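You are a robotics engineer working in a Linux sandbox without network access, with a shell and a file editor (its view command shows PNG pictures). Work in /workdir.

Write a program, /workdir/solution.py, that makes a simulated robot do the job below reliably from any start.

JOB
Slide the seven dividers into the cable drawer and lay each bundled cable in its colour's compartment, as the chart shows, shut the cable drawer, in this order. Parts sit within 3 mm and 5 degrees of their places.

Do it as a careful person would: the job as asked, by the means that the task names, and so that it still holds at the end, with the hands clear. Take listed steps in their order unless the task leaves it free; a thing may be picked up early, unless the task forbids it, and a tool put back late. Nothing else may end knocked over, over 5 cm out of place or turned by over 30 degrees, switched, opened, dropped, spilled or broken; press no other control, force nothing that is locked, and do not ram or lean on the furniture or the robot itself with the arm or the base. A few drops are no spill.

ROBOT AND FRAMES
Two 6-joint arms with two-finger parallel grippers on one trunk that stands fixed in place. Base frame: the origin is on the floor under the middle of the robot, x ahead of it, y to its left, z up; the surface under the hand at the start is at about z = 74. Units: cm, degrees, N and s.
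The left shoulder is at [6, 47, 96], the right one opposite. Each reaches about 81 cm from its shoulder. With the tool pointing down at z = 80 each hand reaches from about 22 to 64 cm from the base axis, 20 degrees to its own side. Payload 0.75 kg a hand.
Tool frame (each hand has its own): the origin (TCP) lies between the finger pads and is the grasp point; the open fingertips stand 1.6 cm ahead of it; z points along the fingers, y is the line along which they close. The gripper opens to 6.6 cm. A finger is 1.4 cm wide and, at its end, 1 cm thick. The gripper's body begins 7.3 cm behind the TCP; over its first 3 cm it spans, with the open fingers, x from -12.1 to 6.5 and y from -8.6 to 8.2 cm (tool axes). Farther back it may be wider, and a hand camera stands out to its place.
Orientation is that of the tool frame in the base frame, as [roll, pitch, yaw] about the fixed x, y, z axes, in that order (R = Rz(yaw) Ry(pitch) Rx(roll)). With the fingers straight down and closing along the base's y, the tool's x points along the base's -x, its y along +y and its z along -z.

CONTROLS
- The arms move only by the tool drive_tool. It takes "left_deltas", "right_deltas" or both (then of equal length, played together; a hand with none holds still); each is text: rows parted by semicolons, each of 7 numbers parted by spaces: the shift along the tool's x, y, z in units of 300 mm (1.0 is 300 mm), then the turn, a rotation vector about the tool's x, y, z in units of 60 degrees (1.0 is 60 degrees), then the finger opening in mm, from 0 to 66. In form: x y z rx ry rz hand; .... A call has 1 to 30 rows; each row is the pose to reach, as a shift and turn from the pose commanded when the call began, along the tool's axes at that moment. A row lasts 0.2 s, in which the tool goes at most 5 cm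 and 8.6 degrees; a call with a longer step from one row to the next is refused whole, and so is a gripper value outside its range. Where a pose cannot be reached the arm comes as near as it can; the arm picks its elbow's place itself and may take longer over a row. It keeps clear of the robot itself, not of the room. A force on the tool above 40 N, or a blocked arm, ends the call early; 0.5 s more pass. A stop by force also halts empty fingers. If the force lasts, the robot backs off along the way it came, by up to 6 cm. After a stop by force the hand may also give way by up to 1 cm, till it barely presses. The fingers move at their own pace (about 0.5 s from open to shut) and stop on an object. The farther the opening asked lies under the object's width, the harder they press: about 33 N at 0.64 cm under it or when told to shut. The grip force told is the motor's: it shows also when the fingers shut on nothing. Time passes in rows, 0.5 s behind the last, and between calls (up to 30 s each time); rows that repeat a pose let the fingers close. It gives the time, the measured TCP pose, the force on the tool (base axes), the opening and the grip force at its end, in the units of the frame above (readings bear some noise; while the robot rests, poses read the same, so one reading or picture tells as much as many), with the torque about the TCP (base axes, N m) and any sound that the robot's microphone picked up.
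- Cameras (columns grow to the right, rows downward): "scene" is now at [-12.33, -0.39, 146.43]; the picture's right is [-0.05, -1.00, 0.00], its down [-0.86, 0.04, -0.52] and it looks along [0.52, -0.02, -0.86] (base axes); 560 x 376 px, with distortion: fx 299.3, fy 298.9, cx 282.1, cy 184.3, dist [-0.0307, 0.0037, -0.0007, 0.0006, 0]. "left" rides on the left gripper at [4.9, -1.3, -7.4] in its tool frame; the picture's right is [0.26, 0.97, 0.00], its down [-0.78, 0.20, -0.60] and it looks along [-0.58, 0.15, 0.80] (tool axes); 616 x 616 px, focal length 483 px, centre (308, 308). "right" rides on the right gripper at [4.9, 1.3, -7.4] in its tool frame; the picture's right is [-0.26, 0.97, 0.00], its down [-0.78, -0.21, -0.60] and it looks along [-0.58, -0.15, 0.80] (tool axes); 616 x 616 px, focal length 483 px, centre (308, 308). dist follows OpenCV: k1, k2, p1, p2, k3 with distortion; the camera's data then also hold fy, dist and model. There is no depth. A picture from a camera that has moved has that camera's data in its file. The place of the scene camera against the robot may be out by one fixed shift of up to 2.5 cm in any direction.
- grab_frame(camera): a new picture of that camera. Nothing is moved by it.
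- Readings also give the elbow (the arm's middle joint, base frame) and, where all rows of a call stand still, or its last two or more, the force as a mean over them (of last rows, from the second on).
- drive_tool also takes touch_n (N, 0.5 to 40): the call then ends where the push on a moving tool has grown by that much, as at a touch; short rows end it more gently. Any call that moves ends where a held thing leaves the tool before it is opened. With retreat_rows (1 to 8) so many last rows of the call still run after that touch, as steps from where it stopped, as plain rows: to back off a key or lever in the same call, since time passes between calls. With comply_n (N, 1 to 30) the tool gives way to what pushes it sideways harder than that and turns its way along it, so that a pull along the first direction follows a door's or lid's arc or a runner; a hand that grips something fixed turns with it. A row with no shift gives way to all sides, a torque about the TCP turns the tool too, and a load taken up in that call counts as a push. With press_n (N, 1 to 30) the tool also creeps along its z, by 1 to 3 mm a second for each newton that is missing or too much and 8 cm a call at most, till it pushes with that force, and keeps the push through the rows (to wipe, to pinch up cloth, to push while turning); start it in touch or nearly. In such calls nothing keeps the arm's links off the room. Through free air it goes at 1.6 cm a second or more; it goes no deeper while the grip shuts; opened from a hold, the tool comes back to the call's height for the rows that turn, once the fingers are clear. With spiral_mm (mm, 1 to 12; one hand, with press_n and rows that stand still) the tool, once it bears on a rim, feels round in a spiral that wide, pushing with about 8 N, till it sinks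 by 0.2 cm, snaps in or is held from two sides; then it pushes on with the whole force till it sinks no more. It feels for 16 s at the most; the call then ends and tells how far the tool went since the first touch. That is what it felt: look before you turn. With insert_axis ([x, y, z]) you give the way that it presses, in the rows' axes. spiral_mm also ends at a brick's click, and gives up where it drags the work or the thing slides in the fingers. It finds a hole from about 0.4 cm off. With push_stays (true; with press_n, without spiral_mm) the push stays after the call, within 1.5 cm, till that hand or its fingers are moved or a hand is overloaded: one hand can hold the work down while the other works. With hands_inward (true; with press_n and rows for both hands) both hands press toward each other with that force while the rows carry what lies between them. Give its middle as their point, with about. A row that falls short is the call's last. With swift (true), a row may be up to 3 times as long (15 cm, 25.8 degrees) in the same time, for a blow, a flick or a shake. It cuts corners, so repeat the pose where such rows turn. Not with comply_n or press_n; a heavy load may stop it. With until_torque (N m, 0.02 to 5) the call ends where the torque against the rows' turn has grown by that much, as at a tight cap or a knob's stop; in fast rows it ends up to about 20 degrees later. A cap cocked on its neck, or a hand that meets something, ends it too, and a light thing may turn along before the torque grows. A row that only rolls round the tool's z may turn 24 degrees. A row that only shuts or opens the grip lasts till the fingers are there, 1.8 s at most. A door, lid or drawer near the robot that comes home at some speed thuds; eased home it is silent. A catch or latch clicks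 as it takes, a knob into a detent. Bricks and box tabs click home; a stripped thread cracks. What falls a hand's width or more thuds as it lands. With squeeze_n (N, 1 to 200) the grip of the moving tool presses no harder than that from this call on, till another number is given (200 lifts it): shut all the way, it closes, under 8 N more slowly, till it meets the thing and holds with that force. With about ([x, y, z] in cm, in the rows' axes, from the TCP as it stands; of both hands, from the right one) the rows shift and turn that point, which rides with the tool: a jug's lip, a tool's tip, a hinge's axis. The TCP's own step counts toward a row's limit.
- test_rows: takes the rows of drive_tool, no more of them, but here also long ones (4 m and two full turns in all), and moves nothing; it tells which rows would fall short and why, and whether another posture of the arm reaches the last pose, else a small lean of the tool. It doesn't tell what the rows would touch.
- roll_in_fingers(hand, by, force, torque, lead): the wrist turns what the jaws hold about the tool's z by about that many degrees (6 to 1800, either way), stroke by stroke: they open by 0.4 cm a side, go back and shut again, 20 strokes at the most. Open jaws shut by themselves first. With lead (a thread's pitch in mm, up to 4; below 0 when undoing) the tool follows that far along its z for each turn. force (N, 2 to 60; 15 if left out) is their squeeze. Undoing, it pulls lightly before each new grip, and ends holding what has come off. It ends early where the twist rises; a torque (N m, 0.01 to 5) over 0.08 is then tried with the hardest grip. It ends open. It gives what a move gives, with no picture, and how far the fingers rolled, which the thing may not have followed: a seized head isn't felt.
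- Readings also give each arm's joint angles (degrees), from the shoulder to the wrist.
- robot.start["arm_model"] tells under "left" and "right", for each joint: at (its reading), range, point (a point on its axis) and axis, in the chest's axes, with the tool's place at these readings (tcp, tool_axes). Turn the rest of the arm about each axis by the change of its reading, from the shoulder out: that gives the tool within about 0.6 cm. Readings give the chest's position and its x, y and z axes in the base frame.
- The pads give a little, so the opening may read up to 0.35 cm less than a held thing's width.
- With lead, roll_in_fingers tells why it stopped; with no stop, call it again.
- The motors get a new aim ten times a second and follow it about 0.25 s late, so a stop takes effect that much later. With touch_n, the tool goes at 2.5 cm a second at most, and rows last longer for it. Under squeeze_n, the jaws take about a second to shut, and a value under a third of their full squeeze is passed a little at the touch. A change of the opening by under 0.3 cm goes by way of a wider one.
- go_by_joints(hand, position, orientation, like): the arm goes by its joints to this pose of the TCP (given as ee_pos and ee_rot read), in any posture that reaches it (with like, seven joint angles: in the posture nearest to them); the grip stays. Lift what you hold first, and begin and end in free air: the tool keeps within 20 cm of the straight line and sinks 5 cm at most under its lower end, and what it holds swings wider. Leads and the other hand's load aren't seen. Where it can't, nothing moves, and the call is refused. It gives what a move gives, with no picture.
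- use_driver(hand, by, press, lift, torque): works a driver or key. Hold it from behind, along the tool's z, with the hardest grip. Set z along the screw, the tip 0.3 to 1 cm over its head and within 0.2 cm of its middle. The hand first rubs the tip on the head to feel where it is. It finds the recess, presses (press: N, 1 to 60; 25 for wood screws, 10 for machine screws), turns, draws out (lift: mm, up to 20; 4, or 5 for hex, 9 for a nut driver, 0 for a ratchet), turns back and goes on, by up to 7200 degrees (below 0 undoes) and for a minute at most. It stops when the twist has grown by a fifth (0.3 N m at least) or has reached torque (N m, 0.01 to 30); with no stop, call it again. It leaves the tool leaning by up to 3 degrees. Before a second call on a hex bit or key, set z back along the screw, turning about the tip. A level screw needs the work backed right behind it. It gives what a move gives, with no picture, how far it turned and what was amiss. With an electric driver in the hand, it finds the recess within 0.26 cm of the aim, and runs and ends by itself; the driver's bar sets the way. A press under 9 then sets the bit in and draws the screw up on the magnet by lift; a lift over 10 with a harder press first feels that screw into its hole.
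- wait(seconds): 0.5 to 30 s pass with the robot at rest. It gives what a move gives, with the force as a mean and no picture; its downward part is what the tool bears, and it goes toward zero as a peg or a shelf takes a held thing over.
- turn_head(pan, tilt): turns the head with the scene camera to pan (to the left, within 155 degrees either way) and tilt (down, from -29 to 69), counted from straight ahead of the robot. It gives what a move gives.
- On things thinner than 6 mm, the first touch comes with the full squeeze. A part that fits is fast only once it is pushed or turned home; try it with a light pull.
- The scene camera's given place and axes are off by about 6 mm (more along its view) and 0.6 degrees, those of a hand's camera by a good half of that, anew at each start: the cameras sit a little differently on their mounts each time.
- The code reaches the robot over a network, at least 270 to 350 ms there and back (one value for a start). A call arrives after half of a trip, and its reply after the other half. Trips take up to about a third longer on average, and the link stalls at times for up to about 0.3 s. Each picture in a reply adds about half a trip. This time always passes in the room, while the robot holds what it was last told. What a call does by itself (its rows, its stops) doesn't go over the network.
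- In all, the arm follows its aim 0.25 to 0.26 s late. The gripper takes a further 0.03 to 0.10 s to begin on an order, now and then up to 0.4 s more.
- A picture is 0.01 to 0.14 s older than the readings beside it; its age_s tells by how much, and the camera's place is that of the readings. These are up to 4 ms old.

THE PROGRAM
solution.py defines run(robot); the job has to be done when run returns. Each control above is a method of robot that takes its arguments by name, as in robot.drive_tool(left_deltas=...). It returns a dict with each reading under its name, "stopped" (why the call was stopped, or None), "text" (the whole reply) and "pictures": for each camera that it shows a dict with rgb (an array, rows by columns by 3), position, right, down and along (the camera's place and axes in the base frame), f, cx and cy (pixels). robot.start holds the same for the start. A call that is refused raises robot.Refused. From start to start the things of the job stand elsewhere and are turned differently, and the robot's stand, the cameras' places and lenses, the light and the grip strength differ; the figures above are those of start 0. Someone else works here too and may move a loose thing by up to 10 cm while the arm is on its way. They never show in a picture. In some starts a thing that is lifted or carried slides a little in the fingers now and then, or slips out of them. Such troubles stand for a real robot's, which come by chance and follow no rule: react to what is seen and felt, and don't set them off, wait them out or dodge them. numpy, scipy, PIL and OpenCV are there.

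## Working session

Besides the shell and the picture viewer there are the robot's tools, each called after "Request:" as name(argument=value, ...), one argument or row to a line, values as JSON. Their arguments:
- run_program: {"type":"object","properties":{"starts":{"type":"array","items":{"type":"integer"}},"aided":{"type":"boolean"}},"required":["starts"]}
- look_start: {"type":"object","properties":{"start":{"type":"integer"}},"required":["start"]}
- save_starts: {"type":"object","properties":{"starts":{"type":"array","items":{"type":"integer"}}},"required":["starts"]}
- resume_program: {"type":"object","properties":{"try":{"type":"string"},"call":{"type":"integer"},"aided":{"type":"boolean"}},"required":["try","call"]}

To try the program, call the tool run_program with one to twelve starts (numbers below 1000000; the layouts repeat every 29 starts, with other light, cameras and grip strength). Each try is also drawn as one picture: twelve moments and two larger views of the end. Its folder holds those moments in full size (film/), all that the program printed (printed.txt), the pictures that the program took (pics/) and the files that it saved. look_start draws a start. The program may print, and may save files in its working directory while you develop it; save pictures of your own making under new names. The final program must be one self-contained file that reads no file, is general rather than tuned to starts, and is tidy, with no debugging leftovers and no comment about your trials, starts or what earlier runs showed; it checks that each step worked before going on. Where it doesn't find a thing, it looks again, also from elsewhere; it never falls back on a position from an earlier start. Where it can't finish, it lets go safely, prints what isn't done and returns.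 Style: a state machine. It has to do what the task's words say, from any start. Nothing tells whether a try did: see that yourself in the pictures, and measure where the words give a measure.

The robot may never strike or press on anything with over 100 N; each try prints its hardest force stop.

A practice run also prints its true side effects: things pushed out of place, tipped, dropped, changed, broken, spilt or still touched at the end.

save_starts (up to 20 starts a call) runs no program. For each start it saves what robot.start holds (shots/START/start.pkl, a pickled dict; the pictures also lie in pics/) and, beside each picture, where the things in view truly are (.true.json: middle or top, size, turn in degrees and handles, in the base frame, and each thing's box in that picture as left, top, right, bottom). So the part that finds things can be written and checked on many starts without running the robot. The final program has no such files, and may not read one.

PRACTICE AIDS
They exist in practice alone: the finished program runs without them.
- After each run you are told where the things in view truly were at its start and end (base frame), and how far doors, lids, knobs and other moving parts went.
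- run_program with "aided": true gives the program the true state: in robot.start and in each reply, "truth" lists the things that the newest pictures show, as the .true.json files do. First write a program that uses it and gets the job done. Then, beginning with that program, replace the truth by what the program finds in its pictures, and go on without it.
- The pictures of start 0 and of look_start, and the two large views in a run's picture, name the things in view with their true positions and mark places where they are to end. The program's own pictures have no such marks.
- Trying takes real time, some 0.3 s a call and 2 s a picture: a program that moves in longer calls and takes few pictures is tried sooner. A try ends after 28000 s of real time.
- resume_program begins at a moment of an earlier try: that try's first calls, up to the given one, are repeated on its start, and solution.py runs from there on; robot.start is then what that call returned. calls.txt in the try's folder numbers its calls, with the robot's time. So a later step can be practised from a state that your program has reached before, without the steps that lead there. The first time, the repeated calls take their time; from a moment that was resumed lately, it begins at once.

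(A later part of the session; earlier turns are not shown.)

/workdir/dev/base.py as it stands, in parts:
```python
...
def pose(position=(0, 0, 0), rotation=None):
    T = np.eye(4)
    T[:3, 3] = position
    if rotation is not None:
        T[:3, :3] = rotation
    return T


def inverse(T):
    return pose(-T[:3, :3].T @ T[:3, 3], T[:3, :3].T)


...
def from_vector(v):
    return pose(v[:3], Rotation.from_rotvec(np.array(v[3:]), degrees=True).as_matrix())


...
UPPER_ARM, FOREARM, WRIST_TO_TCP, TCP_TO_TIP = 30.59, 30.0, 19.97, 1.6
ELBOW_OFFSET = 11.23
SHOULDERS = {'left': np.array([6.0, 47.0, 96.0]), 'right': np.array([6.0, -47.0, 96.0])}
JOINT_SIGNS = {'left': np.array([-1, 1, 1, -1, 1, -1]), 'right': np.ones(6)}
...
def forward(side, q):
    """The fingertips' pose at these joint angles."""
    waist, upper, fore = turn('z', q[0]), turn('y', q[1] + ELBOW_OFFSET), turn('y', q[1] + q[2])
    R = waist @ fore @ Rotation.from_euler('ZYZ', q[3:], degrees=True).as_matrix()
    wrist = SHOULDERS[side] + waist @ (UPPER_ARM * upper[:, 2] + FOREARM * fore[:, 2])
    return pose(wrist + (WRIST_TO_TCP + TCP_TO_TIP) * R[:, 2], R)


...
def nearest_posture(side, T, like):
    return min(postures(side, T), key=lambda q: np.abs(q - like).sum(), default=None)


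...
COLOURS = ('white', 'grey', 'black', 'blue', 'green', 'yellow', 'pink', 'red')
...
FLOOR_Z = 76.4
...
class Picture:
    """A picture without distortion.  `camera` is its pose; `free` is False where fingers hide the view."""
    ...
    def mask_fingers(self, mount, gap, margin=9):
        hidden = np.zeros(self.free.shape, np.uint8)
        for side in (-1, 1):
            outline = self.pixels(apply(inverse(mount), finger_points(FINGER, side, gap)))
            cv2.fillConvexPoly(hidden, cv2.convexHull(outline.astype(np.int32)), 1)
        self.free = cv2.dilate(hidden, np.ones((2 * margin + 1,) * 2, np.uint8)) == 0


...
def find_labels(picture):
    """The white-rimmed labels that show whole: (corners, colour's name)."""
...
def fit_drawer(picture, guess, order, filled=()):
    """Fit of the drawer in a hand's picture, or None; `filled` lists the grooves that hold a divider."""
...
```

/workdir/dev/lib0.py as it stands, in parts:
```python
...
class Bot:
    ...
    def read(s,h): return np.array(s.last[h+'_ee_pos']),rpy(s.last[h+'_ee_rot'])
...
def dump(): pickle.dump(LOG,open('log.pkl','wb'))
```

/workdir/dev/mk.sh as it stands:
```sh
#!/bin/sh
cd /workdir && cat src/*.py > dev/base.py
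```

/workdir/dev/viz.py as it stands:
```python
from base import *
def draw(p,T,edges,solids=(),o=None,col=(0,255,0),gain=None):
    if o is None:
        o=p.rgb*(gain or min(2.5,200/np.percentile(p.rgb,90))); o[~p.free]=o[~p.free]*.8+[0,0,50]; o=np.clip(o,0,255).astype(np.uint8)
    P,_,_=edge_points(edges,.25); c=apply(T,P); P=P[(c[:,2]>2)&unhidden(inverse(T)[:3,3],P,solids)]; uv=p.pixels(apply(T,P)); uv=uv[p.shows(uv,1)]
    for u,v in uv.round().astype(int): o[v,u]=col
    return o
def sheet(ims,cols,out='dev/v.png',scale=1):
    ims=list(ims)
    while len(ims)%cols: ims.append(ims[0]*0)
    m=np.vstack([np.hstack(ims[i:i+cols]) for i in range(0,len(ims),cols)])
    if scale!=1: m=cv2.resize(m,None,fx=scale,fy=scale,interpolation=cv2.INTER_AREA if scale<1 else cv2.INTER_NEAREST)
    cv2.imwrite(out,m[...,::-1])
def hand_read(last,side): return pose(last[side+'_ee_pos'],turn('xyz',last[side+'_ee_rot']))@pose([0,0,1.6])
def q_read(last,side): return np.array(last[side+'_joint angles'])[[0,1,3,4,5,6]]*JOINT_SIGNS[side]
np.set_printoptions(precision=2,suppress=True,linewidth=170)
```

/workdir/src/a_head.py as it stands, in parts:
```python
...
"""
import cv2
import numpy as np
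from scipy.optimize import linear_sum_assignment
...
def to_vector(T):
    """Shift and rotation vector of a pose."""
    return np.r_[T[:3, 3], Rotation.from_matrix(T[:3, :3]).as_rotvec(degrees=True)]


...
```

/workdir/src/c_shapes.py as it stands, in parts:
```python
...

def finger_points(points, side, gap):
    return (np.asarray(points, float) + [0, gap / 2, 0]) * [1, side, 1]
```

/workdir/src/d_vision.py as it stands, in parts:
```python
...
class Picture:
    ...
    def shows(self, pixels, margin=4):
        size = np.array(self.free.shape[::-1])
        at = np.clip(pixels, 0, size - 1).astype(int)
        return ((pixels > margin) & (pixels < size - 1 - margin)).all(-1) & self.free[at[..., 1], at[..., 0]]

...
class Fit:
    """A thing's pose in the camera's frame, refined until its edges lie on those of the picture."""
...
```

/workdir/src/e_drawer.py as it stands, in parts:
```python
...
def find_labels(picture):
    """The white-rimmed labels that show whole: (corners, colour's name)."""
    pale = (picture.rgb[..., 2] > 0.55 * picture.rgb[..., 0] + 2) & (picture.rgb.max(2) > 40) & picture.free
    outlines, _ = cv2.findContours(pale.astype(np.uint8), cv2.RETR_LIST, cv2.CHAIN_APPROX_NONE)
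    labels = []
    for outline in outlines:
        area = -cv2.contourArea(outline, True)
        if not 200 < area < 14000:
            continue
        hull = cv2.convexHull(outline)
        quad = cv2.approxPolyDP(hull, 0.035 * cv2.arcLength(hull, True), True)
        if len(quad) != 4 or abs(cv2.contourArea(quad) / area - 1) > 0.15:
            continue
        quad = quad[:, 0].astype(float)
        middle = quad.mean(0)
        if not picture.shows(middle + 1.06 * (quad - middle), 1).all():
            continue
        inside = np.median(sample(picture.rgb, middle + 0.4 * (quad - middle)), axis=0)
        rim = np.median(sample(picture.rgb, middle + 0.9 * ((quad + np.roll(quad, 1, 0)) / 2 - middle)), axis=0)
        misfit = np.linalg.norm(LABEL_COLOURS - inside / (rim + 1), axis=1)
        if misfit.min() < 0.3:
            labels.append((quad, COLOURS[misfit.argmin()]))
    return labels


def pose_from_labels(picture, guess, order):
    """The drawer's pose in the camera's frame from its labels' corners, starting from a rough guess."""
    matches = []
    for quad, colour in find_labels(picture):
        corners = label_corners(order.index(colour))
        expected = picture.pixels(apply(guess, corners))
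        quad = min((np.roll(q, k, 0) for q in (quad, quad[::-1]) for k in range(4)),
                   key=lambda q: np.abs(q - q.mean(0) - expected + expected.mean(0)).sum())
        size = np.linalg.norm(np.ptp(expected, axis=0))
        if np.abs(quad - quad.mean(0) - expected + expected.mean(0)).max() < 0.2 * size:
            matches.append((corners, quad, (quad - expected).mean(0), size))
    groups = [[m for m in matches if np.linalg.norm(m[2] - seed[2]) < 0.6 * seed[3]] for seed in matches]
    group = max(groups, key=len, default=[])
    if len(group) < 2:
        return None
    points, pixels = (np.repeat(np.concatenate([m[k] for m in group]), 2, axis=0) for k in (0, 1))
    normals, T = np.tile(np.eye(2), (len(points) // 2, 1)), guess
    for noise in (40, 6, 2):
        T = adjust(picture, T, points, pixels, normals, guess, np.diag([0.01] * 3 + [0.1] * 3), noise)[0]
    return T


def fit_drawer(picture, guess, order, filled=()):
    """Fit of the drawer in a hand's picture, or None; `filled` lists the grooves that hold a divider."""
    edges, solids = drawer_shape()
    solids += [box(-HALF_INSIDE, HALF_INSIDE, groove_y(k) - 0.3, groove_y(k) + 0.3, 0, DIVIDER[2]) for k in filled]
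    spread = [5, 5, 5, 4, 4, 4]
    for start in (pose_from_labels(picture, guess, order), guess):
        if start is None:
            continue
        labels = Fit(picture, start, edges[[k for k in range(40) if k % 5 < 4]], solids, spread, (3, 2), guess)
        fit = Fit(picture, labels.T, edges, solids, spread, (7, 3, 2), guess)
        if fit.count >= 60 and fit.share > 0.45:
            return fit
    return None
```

View /workdir/dev/v.png

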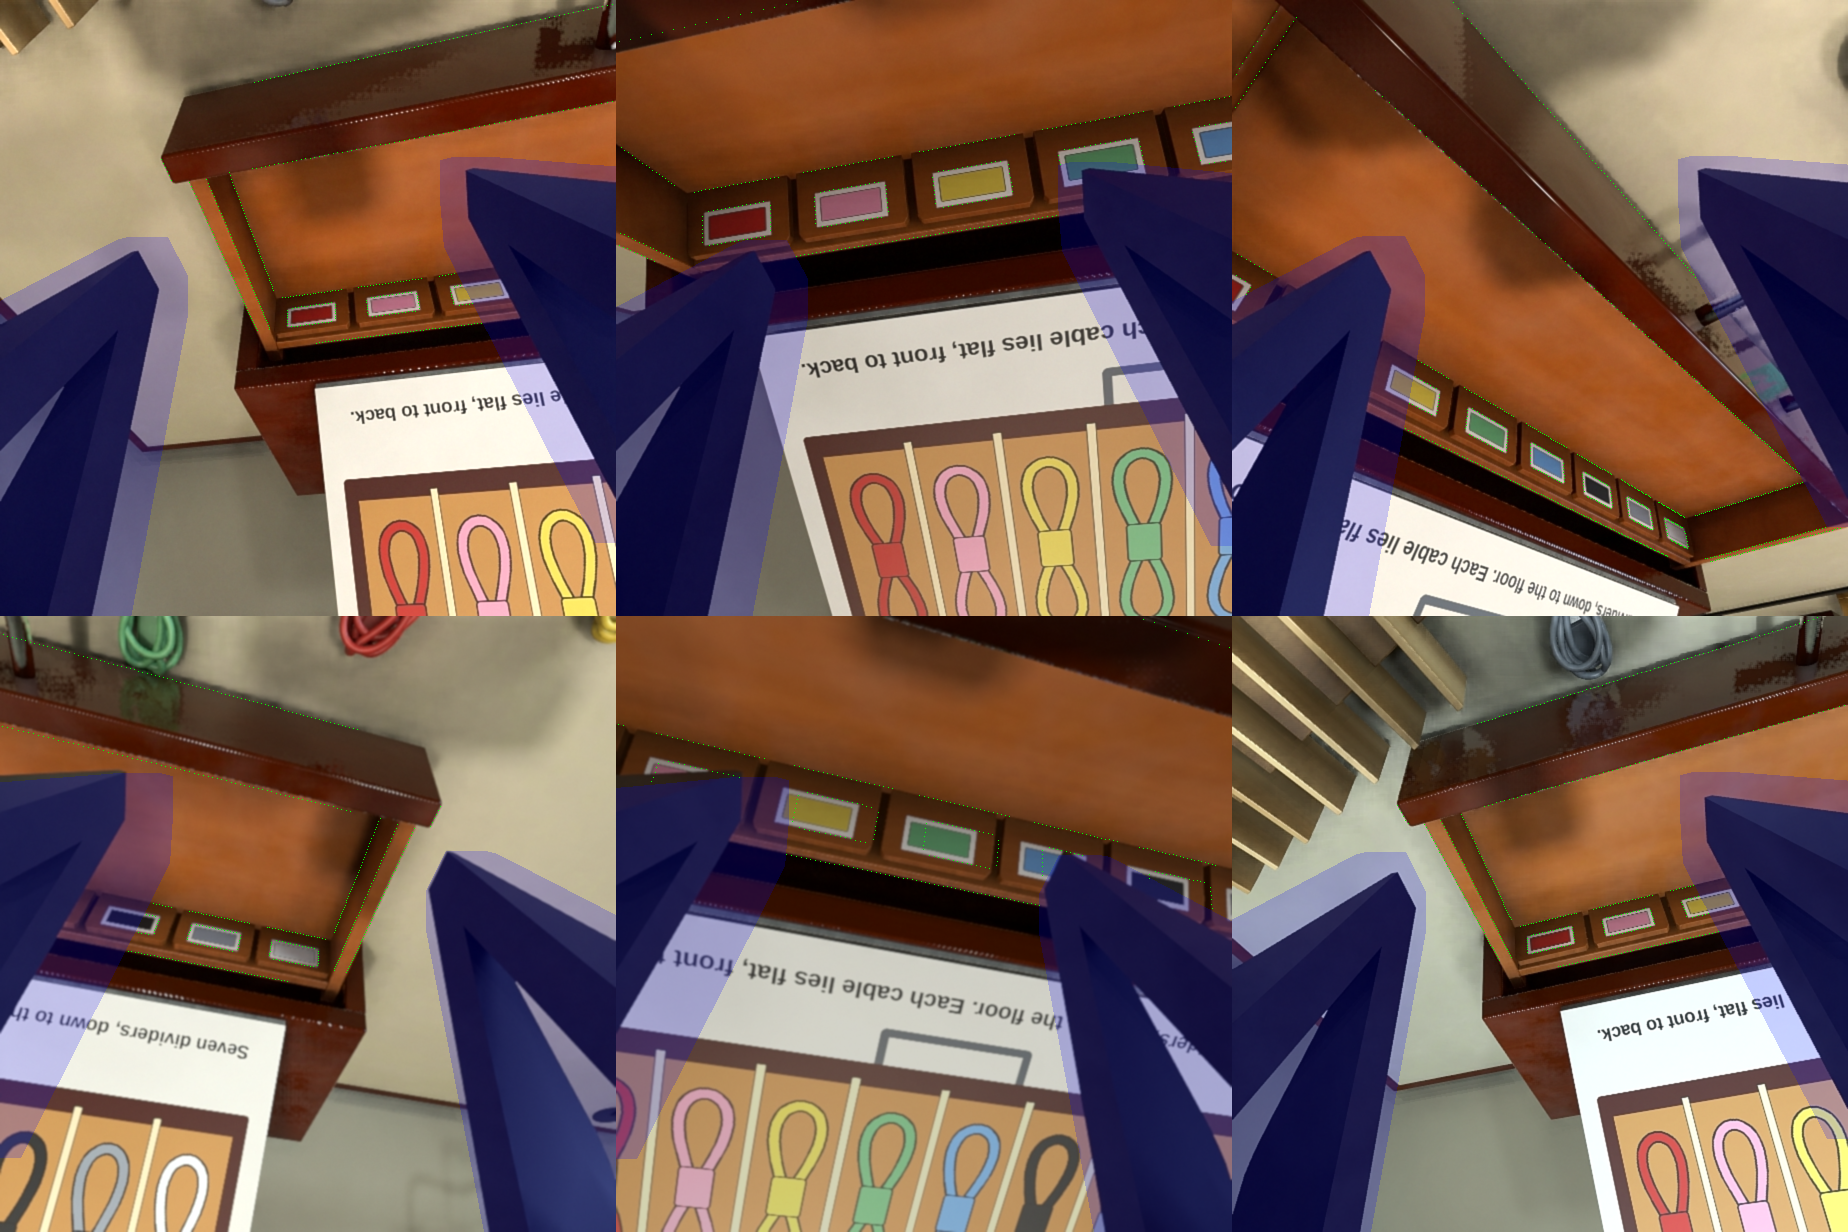

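```bash
cd /workdir && cat > dev/t_lab.py <<'E'
import sys,pickle,time; sys.path.insert(0,'dev')
from viz import *
ims=[]
for s,side,tag in ((3,'left',3),(9,'right',4),(9,'left',6),(12,'right',6),(12,'left',4),(0,'right',0)):
    L=pickle.load(open(f'runs/007_start{s}/log.pkl','rb')); l=[l for l in L if l['cam']==side and l['tag']==tag][0]
    p=Picture(l['pic']); H=hand_read(l['last'],side); M=inverse(H)@p.camera; p.mask_fingers(M,6.6,20)
    pale = (p.rgb[..., 2] > 0.55 * p.rgb[..., 0] + 2) & (p.rgb.max(2) > 40) & p.free
    o=l['pic']['rgb'].copy()
    for q,c in find_labels(p): cv2.polylines(o,[q.astype(np.int32)],True,(0,255,0))
    ims.append(np.vstack([o[60:380],np.dstack([pale[60:380]*np.uint8(255)]*3)]))
sheet(ims,3)
E
python dev/t_lab.py
```

```text
(no output)
```

View /workdir/dev/v.png

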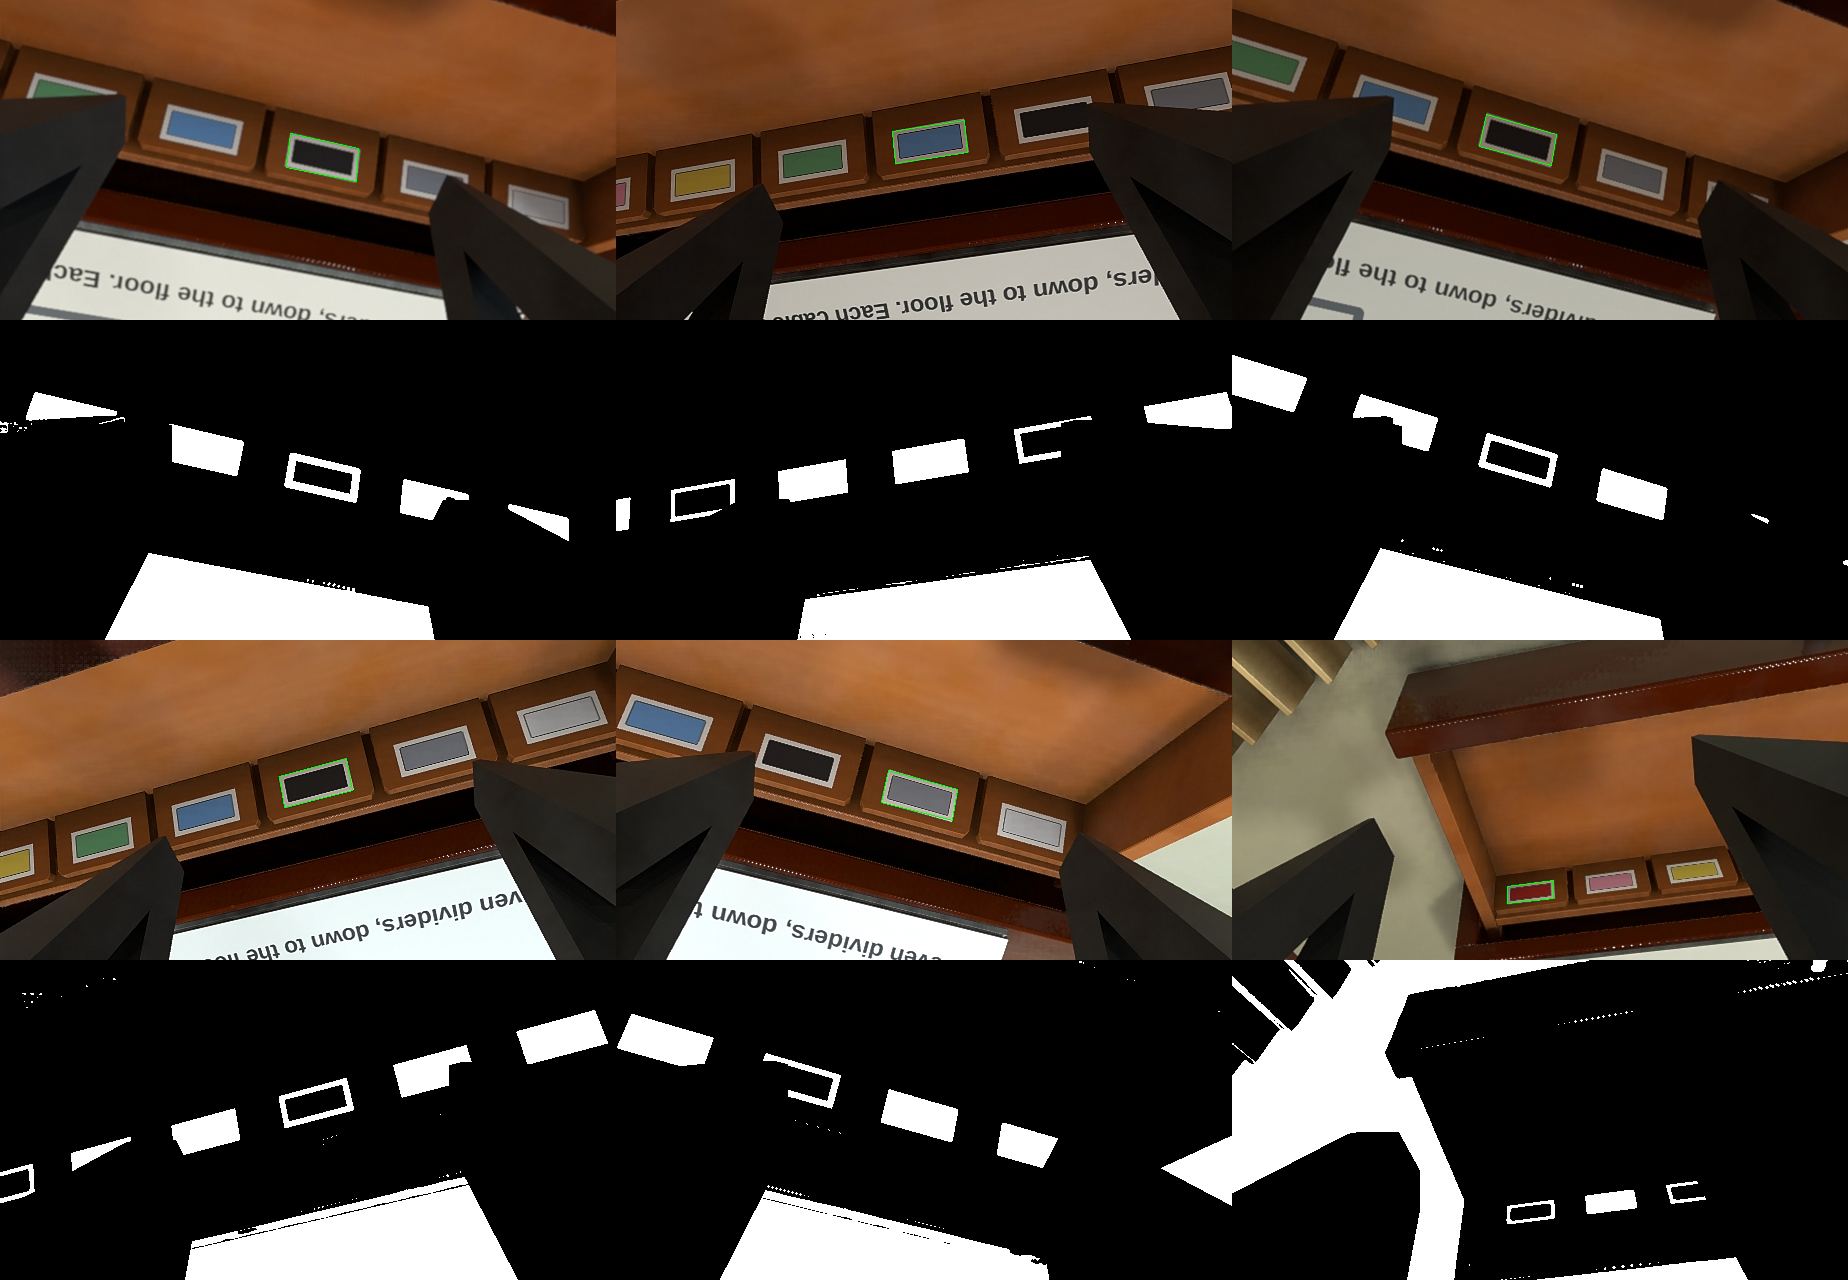

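```bash
cd /workdir && python - <<'E'
import re
s=open('src/e_drawer.py').read()
s=s.replace("(picture.rgb.max(2) > 40) & picture.free","(picture.rgb.max(2) > 60)")
s=s.replace("""        if not picture.shows(middle + 1.06 * (quad - middle), 1).all():
            continue
""","""        if quad.min() < 2 or quad.max() > len(picture.rgb) - 3:
            continue
""")
s=s.replace("    if len(group) < 2:\n        return None","    if not group:\n        return None")
a=s.index("    spread = [5, 5"); 
s=s[:a]+'''    spread = [5, 5, 5, 4, 4, 4]
    start = pose_from_labels(picture, guess, order)
    if start is None:
        return None
    rims = np.array([(c[k - 1], c[k]) for c in map(label_corners, range(len(order))) for k in range(4)])
    labels = Fit(picture, start, rims, solids, spread, (6, 3, 2), guess)
    fit = Fit(picture, labels.T, edges, solids, spread, (7, 3, 2), guess)
    return fit if labels.share > 0.55 and labels.count >= 30 and fit.share > 0.45 else None


'''
open('src/e_drawer.py','w').write(s)
s=open('src/d_vision.py').read()
s+='''def fit_mount(pictures, mount, gap):
    """The camera's pose on the hand, corrected by where the open fingers stand dark in all the pictures."""
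    shadow = copy.copy(pictures[0])
    shadow.log = np.clip(np.max([p.log.max(2) for p in pictures], axis=0), 0, np.log(120))[..., None].repeat(3, 2)
    shadow.free = np.ones_like(shadow.free)
    edges = np.concatenate([finger_points(FINGER_OUTLINE, side, gap) for side in (-1, 1)])
    fit = Fit(shadow, inverse(mount), edges, [], [0.5, 0.5, 0.3, 0.3, 0.3, 0.3], (45, 20, 8, 3, 2), spacing=0.08)
    return inverse(fit.T) if fit.share > 0.5 else None


'''
open('src/d_vision.py','w').write(s)
s=open('src/a_head.py').read().replace("import cv2\n","import copy\n\nimport cv2\n"); open('src/a_head.py','w').write(s)
s=open('src/c_shapes.py').read()
s=s.replace("\n\ndef finger_points","""
FINGER_OUTLINE = np.array([[[0.515, 0, 0], [-0.515, 0, 0]], [[0.515, 0, 0], [0.909, 0.914, -2]],
                           [[-0.515, 0, 0], [-1.229, 0.198, -2]]])


def finger_points""").replace("]])\n\nFINGER_OUTLINE","]])\nFINGER_OUTLINE")
open('src/c_shapes.py','w').write(s)
E
dev/mk.sh; cat > dev/t_fing.py <<'E'
import sys,pickle,time; sys.path.insert(0,'dev')
from viz import *
ims=[]
for s in (0,3,9,12):
    L=pickle.load(open(f'runs/007_start{s}/log.pkl','rb'))
    for side in('right','left'):
        ls=[l for l in L if l['cam']==side]
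        for sel in ((0,-3,-4),(1,5,-2)):
            P=[Picture(ls[k]['pic']) for k in sel]; l=ls[sel[0]]; M=inverse(hand_read(l['last'],side))@P[0].camera; g=l['last'][side+'_finger_gap']
            M2=fit_mount(P,M,g)
            if M2 is None: print(s,side,'none'); M2=M
            print(s,side,g,M[:3,3],M2[:3,3],M2[:3,3]-M[:3,3],to_vector(inverse(M)@M2)[3:])
        p=Picture(ls[0]['pic']); p.rgb=np.max([x.rgb for x in P],0); edges = np.concatenate([finger_points(FINGER_OUTLINE, sd, g) for sd in (-1, 1)])
        o=draw(p,inverse(M2),np.concatenate([edges+k*(edges[:,1:]-edges[:,:1])*.04 for k in range(3)])); p.mask_fingers(M2,g,0); o[~p.free,2]+=40
        ims.append(o[60:460])
sheet(ims[:6],3)
E
python dev/t_fing.py
```

```text
0 right 6.6 [ 4.71  1.3  -8.91] [ 4.26  1.43 -9.03] [-0.45  0.13 -0.12] [ 0.29 -0.79  0.17]
0 right 6.6 [ 4.79  1.32 -8.94] [ 4.26  1.44 -9.01] [-0.54  0.12 -0.07] [-0.1  -0.67  0.35]
0 left 6.6 [ 4.78 -1.38 -8.94] [ 4.12 -1.19 -8.72] [-0.65  0.19  0.22] [0.14 0.49 0.02]
0 left 6.6 [ 4.81 -1.33 -8.95] [ 4.11 -1.17 -8.72] [-0.7   0.16  0.23] [ 0.04  0.45 -0.34]
3 right 6.59 [ 4.76  1.36 -8.91] [ 4.4   1.39 -8.61] [-0.36  0.02  0.3 ] [-0.23 -0.23 -0.1 ]
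3 right 6.59 [ 4.87  1.34 -8.89] [ 4.38  1.41 -8.62] [-0.49  0.07  0.27] [-0.07 -0.39  0.01]
3 left 6.59 [ 4.76 -1.34 -8.93] [ 4.37 -0.81 -9.  ] [-0.38  0.53 -0.08] [ 0.16  0.2  -0.02]
3 left 6.59 [ 4.81 -1.32 -8.93] [ 4.35 -0.78 -9.04] [-0.46  0.54 -0.11] [ 0.31  0.06 -0.01]
9 right 6.57 [ 4.75  1.3  -8.89] [ 4.31  1.27 -8.78] [-0.45 -0.03  0.11] [ 0.25 -0.61 -0.13]
9 right 6.57 [ 4.79  1.24 -8.93] [ 4.32  1.28 -8.76] [-0.47  0.04  0.17] [-0.03 -0.53  0.04]
9 left 6.62 [ 4.83 -1.36 -8.97] [ 4.17 -1.6  -8.8 ] [-0.66 -0.24  0.17] [-0.03  0.62 -0.06]
9 left 6.62 [ 4.84 -1.34 -8.93] [ 4.18 -1.55 -8.81] [-0.66 -0.21  0.12] [-0.16  0.39 -0.14]
12 right 6.6 [ 4.78  1.24 -8.91] [ 4.92  1.22 -9.13] [ 0.13 -0.02 -0.22] [-0.27 -0.48  0.11]
12 right 6.6 [ 4.79  1.22 -8.92] [ 4.92  1.2  -9.12] [ 0.12 -0.02 -0.2 ] [-0.37 -0.43  0.11]
12 left 6.6 [ 4.87 -1.3  -8.89] [ 4.51 -1.22 -8.72] [-0.36  0.08  0.16] [-0.04  0.56 -0.24]
12 left 6.6 [ 4.94 -1.32 -8.9 ] [ 4.53 -1.16 -8.75] [-0.42  0.15  0.16] [ 0.01  0.38 -0.34]
```

View /workdir/dev/v.png

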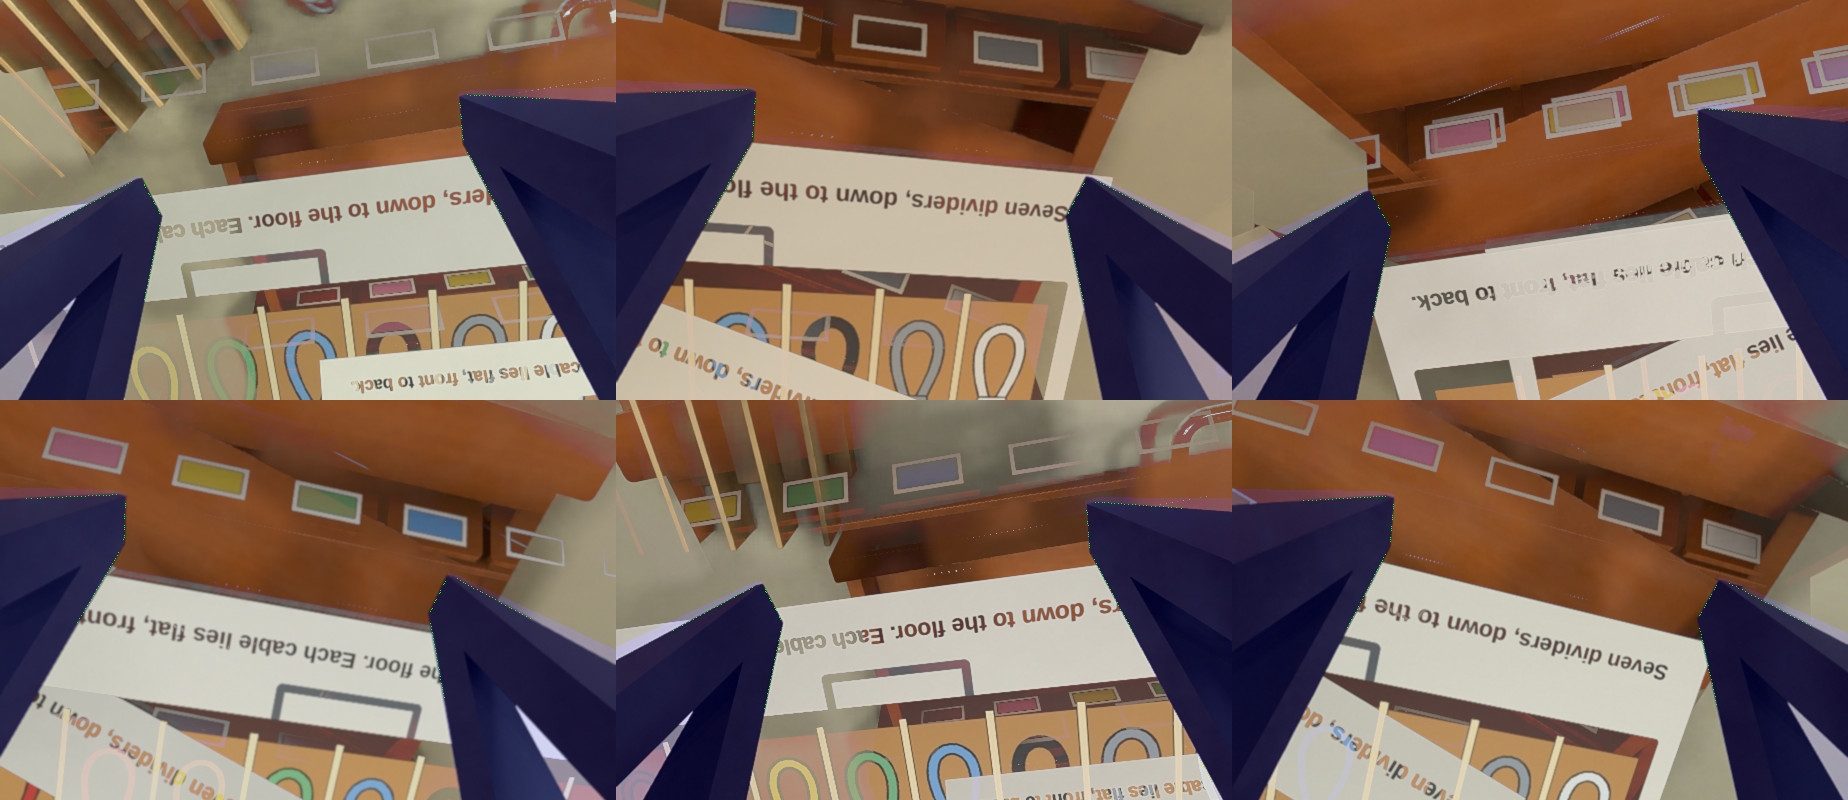

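```bash
cd /workdir && cat > dev/t_dr.py <<'E'
import sys,pickle,time; sys.path.insert(0,'dev')
from viz import *
ims=[];OUT=[]
for s in (0,3,9,12):
    L=pickle.load(open(f'runs/007_start{s}/log.pkl','rb')); _,Dc=pickle.load(open(f'runs/007_start{s}/st.pkl','rb'))
    D=pose([Dc[0]+1.1,Dc[1],FLOOR_Z])
    for side in('right','left'):
      ls=[l for l in L if l['cam']==side and l['tag']!='rack']; P=[Picture(l['pic']) for l in ls]
      Ms=[inverse(hand_read(l['last'],side))@p.camera for l,p in zip(ls,P)]
      V=np.array([to_vector(pose([0,0,1.6])@m@inverse(Ms[0])@pose([0,0,-1.6])) for m in Ms]); M0=pose([0,0,-1.6])@from_vector(V.mean(0))@pose([0,0,1.6])@Ms[0]
      print(s,side,'M0',M0[:3,3],Rotation.from_matrix(M0[:3,:3]).as_rotvec(degrees=True),'scatter',V.std(0))
      M=fit_mount([P[0],P[-3],P[-4],P[5]],M0,6.6)
      for l,p in zip(ls,P):
        p.mask_fingers(M,6.6,6); H=p.camera@inverse(M0)
        f=fit_drawer(p,inverse(p.camera)@D,COLOURS)
        if f is None: print(s,side,l['tag'],'none',len(find_labels(p))); continue
        q=nearest_posture(side,H,q_read(l['last'],side))
        if l['tag'] in(4,6,8,10): print('   ',l['tag'],q,q_read(l['last'],side))
        OUT.append(dict(s=s,side=side,tag=l['tag'],q=q,H=H,M=M,M0=M0,T=f.T,cov=f.covariance,D=D,detail=f.detail))
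pickle.dump(OUT,open('dev/fits.pkl','wb'))
E
python dev/t_dr.py
```

```text
0 right M0 [ 4.82  1.28 -8.91] [-25.74 -33.35 100.81] scatter [0.05 0.04 0.03 0.05 0.09 0.08]
    4 [ 55.94  47.27  62.75 -40.94  53.96  75.82] [ 55.9  47.2  62.8 -40.9  53.9  75.7]
    6 [ 55.9   47.21  62.18 -40.67  54.06  75.55] [ 55.9  47.2  62.2 -40.6  54.   75.5]
    8 [ 55.83  47.34  62.73 -40.94  53.9   75.79] [ 55.8  47.3  62.8 -40.9  53.8  75.7]
    10 [ 55.79  47.34  62.69 -40.94  53.94  75.77] [ 55.8  47.3  62.7 -40.9  53.9  75.7]
0 left M0 [ 4.88 -1.32 -8.94] [-31.18 -23.96  72.38] scatter [0.05 0.02 0.02 0.06 0.09 0.08]
    4 [-55.94  47.36  62.73  41.04  54.04 -75.64] [-55.9  47.4  62.7  41.   54.1 -75.6]
    6 [-55.92  47.52  61.54  40.65  54.52 -75.38] [-55.9  47.5  61.5  40.6  54.5 -75.3]
    8 [-55.95  47.42  62.57  41.01  54.14 -75.67] [-55.9  47.4  62.7  41.   54.  -75.7]
    10 [-55.83  47.36  62.74  41.04  54.01 -75.68] [-55.8  47.3  62.8  41.   54.  -75.6]
0 left 11 none 4
3 right M0 [ 4.85  1.33 -8.91] [-25.7  -33.38 100.88] scatter [0.05 0.03 0.02 0.04 0.05 0.06]
    4 [ 51.78  55.26  47.33 -36.62  57.44  66.38] [ 51.8  55.3  47.3 -36.5  57.4  66.2]
    6 [ 51.75  55.24  46.83 -36.52  57.35  66.1 ] [ 51.7  55.2  46.7 -36.4  57.4  65.9]
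    8 [ 51.66  55.04  47.87 -36.82  56.95  66.41] [ 51.6  55.   47.9 -36.7  56.9  66.3]
    10 [ 51.65  55.02  47.86 -36.8   57.02  66.43] [ 51.6  55.   47.8 -36.7  57.   66.3]
3 left M0 [ 4.86 -1.31 -8.94] [-31.18 -24.    72.49] scatter [0.06 0.03 0.04 0.09 0.09 0.11]
    4 [-51.81  55.06  47.86  36.86  56.92 -66.54] [-51.8  55.1  47.7  36.8  57.  -66.4]
    6 [-51.8   55.23  46.47  36.37  57.42 -65.91] [-51.8  55.3  46.3  36.3  57.5 -65.8]
    8 [-51.75  55.18  47.75  36.85  56.9  -66.52] [-51.7  55.   47.9  36.8  56.9 -66.5]
    10 [-51.65  55.18  47.76  36.88  56.9  -66.54] [-51.7  55.2  47.8  36.8  57.  -66.5]
3 left 14 none 6
9 right M0 [ 4.83  1.26 -8.92] [-25.72 -33.36 100.75] scatter [0.04 0.04 0.02 0.11 0.08 0.04]
    4 [ 56.02  46.93  63.49 -41.42  53.52  76.33] [ 56.   46.9  63.5 -41.4  53.5  76.3]
    6 [ 56.02  47.27  62.04 -40.92  54.22  75.77] [ 56.   47.2  62.1 -40.9  54.2  75.7]
    8 [ 56.05  47.27  62.78 -41.27  53.91  76.16] [ 56.   47.2  62.8 -41.2  53.9  76.1]
    10 [ 55.91  47.34  62.64 -41.22  53.88  76.  ] [ 55.9  47.3  62.7 -41.2  53.9  75.9]
9 left M0 [ 4.89 -1.31 -8.95] [-31.13 -23.98  72.4 ] scatter [0.03 0.02 0.02 0.05 0.05 0.03]
    4 [-55.87  46.95  63.48  41.52  53.44 -76.45] [-55.9  46.9  63.5  41.4  53.4 -76.3]
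    6 [-55.86  47.17  62.22  41.01  54.01 -75.76] [-55.9  47.2  62.1  40.9  54.  -75.6]
    8 [-55.98  47.47  62.46  41.28  53.94 -76.12] [-55.9  47.5  62.5  41.2  53.9 -76. ]
    10 [-55.9   47.32  62.86  41.4   53.67 -76.28] [-55.9  47.3  62.9  41.3  53.7 -76.2]
12 right M0 [ 4.84  1.21 -8.9 ] [-25.72 -33.38 100.85] scatter [0.04 0.03 0.02 0.11 0.07 0.08]
    4 [ 51.79  55.07  47.63 -36.74  57.35  66.22] [ 51.8  55.   47.6 -36.7  57.3  66.1]
    6 [ 51.78  55.11  46.89 -36.51  57.53  66.01] [ 51.8  55.1  46.9 -36.5  57.5  66. ]
    8 [ 51.73  55.22  47.44 -36.7   57.38  66.15] [ 51.7  55.2  47.5 -36.7  57.3  66.1]
    10 [ 51.78  55.33  47.21 -36.66  57.48  66.05] [ 51.7  55.3  47.2 -36.6  57.5  65.9]
12 left M0 [ 4.92 -1.31 -8.93] [-31.14 -23.99  72.48] scatter [0.05 0.01 0.05 0.03 0.05 0.05]
    4 [-51.61  55.38  47.06  36.6   57.36 -66.02] [-51.6  55.4  47.   36.6  57.4 -66. ]
    6 [-51.6   55.47  46.4   36.21  57.67 -65.62] [-51.6  55.3  46.4  36.2  57.7 -65.6]
    8 [-51.72  55.22  47.48  36.7   57.19 -66.23] [-51.7  55.3  47.3  36.6  57.3 -66.1]
    10 [-51.67  55.22  47.34  36.67  57.32 -66.18] [-51.7  55.3  47.2  36.6  57.4 -66.1]
```

```bash
cd /workdir && cat > dev/t_cal.py <<'E'
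import sys,pickle,time; sys.path.insert(0,'dev')
from viz import *
from scipy.optimize import least_squares
F=pickle.load(open('dev/fits.pkl','rb'))
def model(x,side,q):
    # x: 6 joint offsets, 3 base shift, 2 base tilt, sag shoulder, sag elbow, 3 wrist rot, 6 gain
    H=forward(side,q); w=H[:3,3]-14*H[:3,2]-SHOULDERS[side]; reach=np.hypot(w[0],w[1]); el=UPPER_ARM*np.sin(np.radians(q[1]+ELBOW_OFFSET))
    d=x[:6]+[0,x[11]*(reach-50)/25,x[12]*(reach-el-30)/25,0,0,0]+x[16:22]*(q-np.array([45,35,80,-35,55,60])*JOINT_SIGNS[side])/50
    S=pose(SHOULDERS[side])
    return S@from_vector(np.r_[x[6:9],x[9:11],0])@inverse(S)@forward(side,q+d)@from_vector(np.r_[0,0,0,x[13:16]])
for name,sig in (('offs',[3]*6+[1]*3+[1e-3]*2+[1e-3]*2+[1e-3]*3+[1e-3]*6),('offs+sag',[3]*6+[1]*3+[1e-3]*2+[2]*2+[1e-3]*3+[1e-3]*6),('offs+tilt',[3]*6+[1]*3+[3]*2+[1e-3]*2+[1]*3+[1e-3]*6),('all',[3]*6+[1]*3+[2]*2+[2]*2+[1]*3+[1]*6)):
  print(name)
  for s in(0,3,9,12):
    for side in('right','left'):
        fs=[f for f in F if f['s']==s and f['side']==side]
        def res(x,raw=False):
            out=[]
            for f in fs:
                Ht=f['D']@inverse(f['T'])@inverse(f['M']); Hp=model(x,side,f['q'])
                out.append(np.r_[Ht[:3,3]-Hp[:3,3],Rotation.from_matrix(Ht[:3,:3]@Hp[:3,:3].T).as_rotvec(degrees=True)])
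            return np.array(out) if raw else np.r_[(np.array(out)/[.1,.1,.1,.3,.3,.3]).ravel(),x/sig]
        r=least_squares(res,np.zeros(22),loss='soft_l1',x_scale=np.array(sig)); print(s,side[0],r.x[np.array(sig)>.01].round(1),'rms',np.sqrt((res(r.x,True)**2).mean(0)))
E
python dev/t_cal.py
```

```text
offs
0 r [-0.2  1.  -0.9 -1.8 -0.7 -4.2 -1.8  0.7  0.7] rms [0.19 0.24 0.14 0.34 0.27 0.46]
0 l [-1.1 -1.   0.8  3.6  3.4  2.9  0.2 -0.8 -0.2] rms [0.25 0.23 0.14 0.31 0.88 0.51]
3 r [ 0.3 -0.5  1.2 -1.7 -0.3 -2.6 -0.9  0.7  0.7] rms [0.25 0.19 0.13 0.34 0.38 0.51]
3 l [ 1.5 -0.3 -0.  -1.9  0.3  2.6 -1.4 -0.7  0.1] rms [0.4  0.37 0.96 0.52 2.43 1.06]
9 r [-0.2  0.  -0.1  0.3  1.  -3.9 -0.7  0.4  0.6] rms [0.29 0.22 0.15 0.36 0.79 0.49]
9 l [ 0.5 -0.7  0.5 -2.  -1.  -0.9 -1.2  0.2 -0.1] rms [0.27 0.21 0.3  0.48 0.8  0.71]
12 r [-0.3 -0.6  0.8  1.  -1.6  0.1 -1.2  0.4  0.6] rms [0.23 0.31 0.12 0.46 0.87 0.66]
12 l [ 0.5 -1.6  1.2 -2.4 -0.7 -0.5 -0.8 -0.5 -0. ] rms [0.16 0.29 0.17 0.22 0.48 0.43]
offs+sag
0 r [ 0.5 -0.1  0.  -1.9 -0.3 -3.5 -1.1  0.6  0.3  1.1 -2.5] rms [0.18 0.21 0.11 0.34 0.32 0.46]
0 l [-1.3 -1.9  1.4  3.6  3.6  2.7  0.5 -0.9 -0.5  1.  -1.7] rms [0.24 0.23 0.12 0.32 0.9  0.49]
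3 r [ 0.3 -1.1  1.4 -1.7 -0.1 -2.6 -0.8  0.8  0.4  0.8 -1.7] rms [0.23 0.2  0.11 0.35 0.35 0.51]
3 l [ 0.9 -2.1  1.5 -1.8  0.6  2.  -0.5 -0.6 -0.5  1.3 -2.9] rms [0.42 0.36 0.95 0.54 2.39 1.06]
9 r [ 0.  -0.5  0.3  0.3  1.2 -3.7 -0.4  0.4  0.3  0.6 -1.8] rms [0.28 0.21 0.15 0.38 0.8  0.48]
9 l [ 0.4 -1.2  0.8 -2.  -0.9 -0.9 -1.   0.1 -0.3  0.7 -1.3] rms [0.28 0.21 0.29 0.44 0.79 0.7 ]
12 r [-0.1 -0.9  0.9  0.9 -1.4  0.3 -1.   0.3  0.4  0.3 -1. ] rms [0.23 0.31 0.12 0.44 0.89 0.66]
12 l [ 0.3 -3.1  2.3 -2.3 -0.5 -0.8 -0.5 -0.5 -0.6  1.2  0. ] rms [0.15 0.29 0.12 0.22 0.47 0.42]
offs+tilt
0 r [ 0.1 -0.5 -0.3 -1.6 -0.6 -3.7 -1.5  0.7  0.7 -1.   0.6 -0.1 -0.2 -0.3] rms [0.18 0.23 0.12 0.33 0.29 0.46]
0 l [-0.8 -3.2  0.5  3.7  3.4  3.  -0.1 -0.9 -0.3  1.7  1.5 -0.   0.2  0.2] rms [0.26 0.22 0.13 0.29 0.83 0.49]
3 r [ 0.3 -2.6  1.4 -1.7  0.  -2.3 -0.8  0.9  0.8 -1.8  1.2 -0.5 -0.3 -0.2] rms [0.24 0.19 0.12 0.33 0.36 0.51]
3 l [ 1.   0.9  0.2 -2.5 -0.2  2.2 -1.2 -0.2 -0.3 -0.6 -1.8 -0.7  0.6  0.2] rms [0.42 0.4  0.91 0.47 2.36 1.04]
9 r [-0.4 -1.4 -0.2  0.3  1.2 -3.8 -0.7  0.5  0.5 -0.9  1.2  0.  -0.  -0.3] rms [0.29 0.21 0.15 0.32 0.77 0.47]
9 l [ 0.3  0.7  0.7 -2.3 -1.1 -1.  -0.9  0.3  0.1 -1.  -0.8 -0.  -0.4 -0.1] rms [0.27 0.22 0.3  0.4  0.75 0.72]
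12 r [-0.6 -3.1  0.6  1.1 -1.4 -0.4 -1.3  0.6  0.7 -1.2  2.4  0.1 -0.2 -0. ] rms [0.24 0.33 0.11 0.34 0.62 0.66]
12 l [ 0.7 -3.4  1.3 -1.9 -0.9 -0.3 -1.  -0.5 -0.   0.7  1.9 -0.5 -0.2 -0. ] rms [0.19 0.24 0.15 0.22 0.44 0.43]
all
0 r [ 0.4  0.3 -0.6 -1.4 -0.1 -3.6 -1.2  0.5  0.3 -0.2 -0.3  0.9 -0.4  0.   0.1 -0.3  0.2  0.3  0.9 -0.4  0.6 -0.1] rms [0.17 0.19 0.07 0.34 0.27 0.44]
0 l [-0.6 -1.6  1.   3.3  4.2  3.2  0.1 -1.3 -1.1 -0.4 -0.6  0.8 -1.   0.4  0.4  0.3  0.6  0.5  0.4 -1.2  0.2 -0.3] rms [0.26 0.19 0.1  0.31 0.75 0.43]
3 r [-0.  -1.   1.1 -1.6 -0.  -2.6 -1.2  1.   0.6 -0.6  0.   1.5 -0.2 -0.5  0.1 -0.2  0.  -0.4  0.8 -0.2  0.6  0.1] rms [0.22 0.19 0.09 0.33 0.37 0.5 ]
3 l [ 1.2  0.7  0.5 -2.3  0.2  2.4 -1.2 -0.4 -1.9 -1.9 -3.   2.7 -0.7 -1.6  1.8  0.2  0.5 -0.3  1.1 -0.1  0.3 -0. ] rms [0.41 0.3  0.9  0.44 2.27 0.93]
9 r [-0.2 -1.  -0.3  0.3  1.5 -3.8 -0.6  0.4  0.1 -0.3  0.6  0.9 -0.7  0.1  0.3 -0.3  0.   0.   0.5 -0.3  0.4 -0.1] rms [0.27 0.2  0.14 0.34 0.77 0.49]
9 l [ 0.4  0.4  2.  -2.5 -0.8 -1.  -0.6 -0.2 -0.4 -1.7 -1.7 -0.7 -1.3  0.2 -0.4 -0.1  1.   1.  -0.6 -0.5 -0.5  0.3] rms [0.27 0.19 0.28 0.33 0.72 0.71]
12 r [-0.5 -3.8  1.1  1.1 -0.8 -0.5 -1.   0.7  0.2 -0.8  2.3  0.  -0.8  0.  -0.2 -0.1  0.2  0.3 -0.4 -0.5 -0.2 -0.4] rms [0.22 0.33 0.1  0.32 0.62 0.62]
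12 l [ 0.8 -2.7  2.  -2.  -0.3 -0.3 -0.9 -0.8 -1.1 -0.9 -0.2  1.7  0.1 -0.2  0.4 -0.   0.9  0.1  0.4 -0.4  0.2 -0. ] rms [0.15 0.22 0.11 0.25 0.38 0.43]
```

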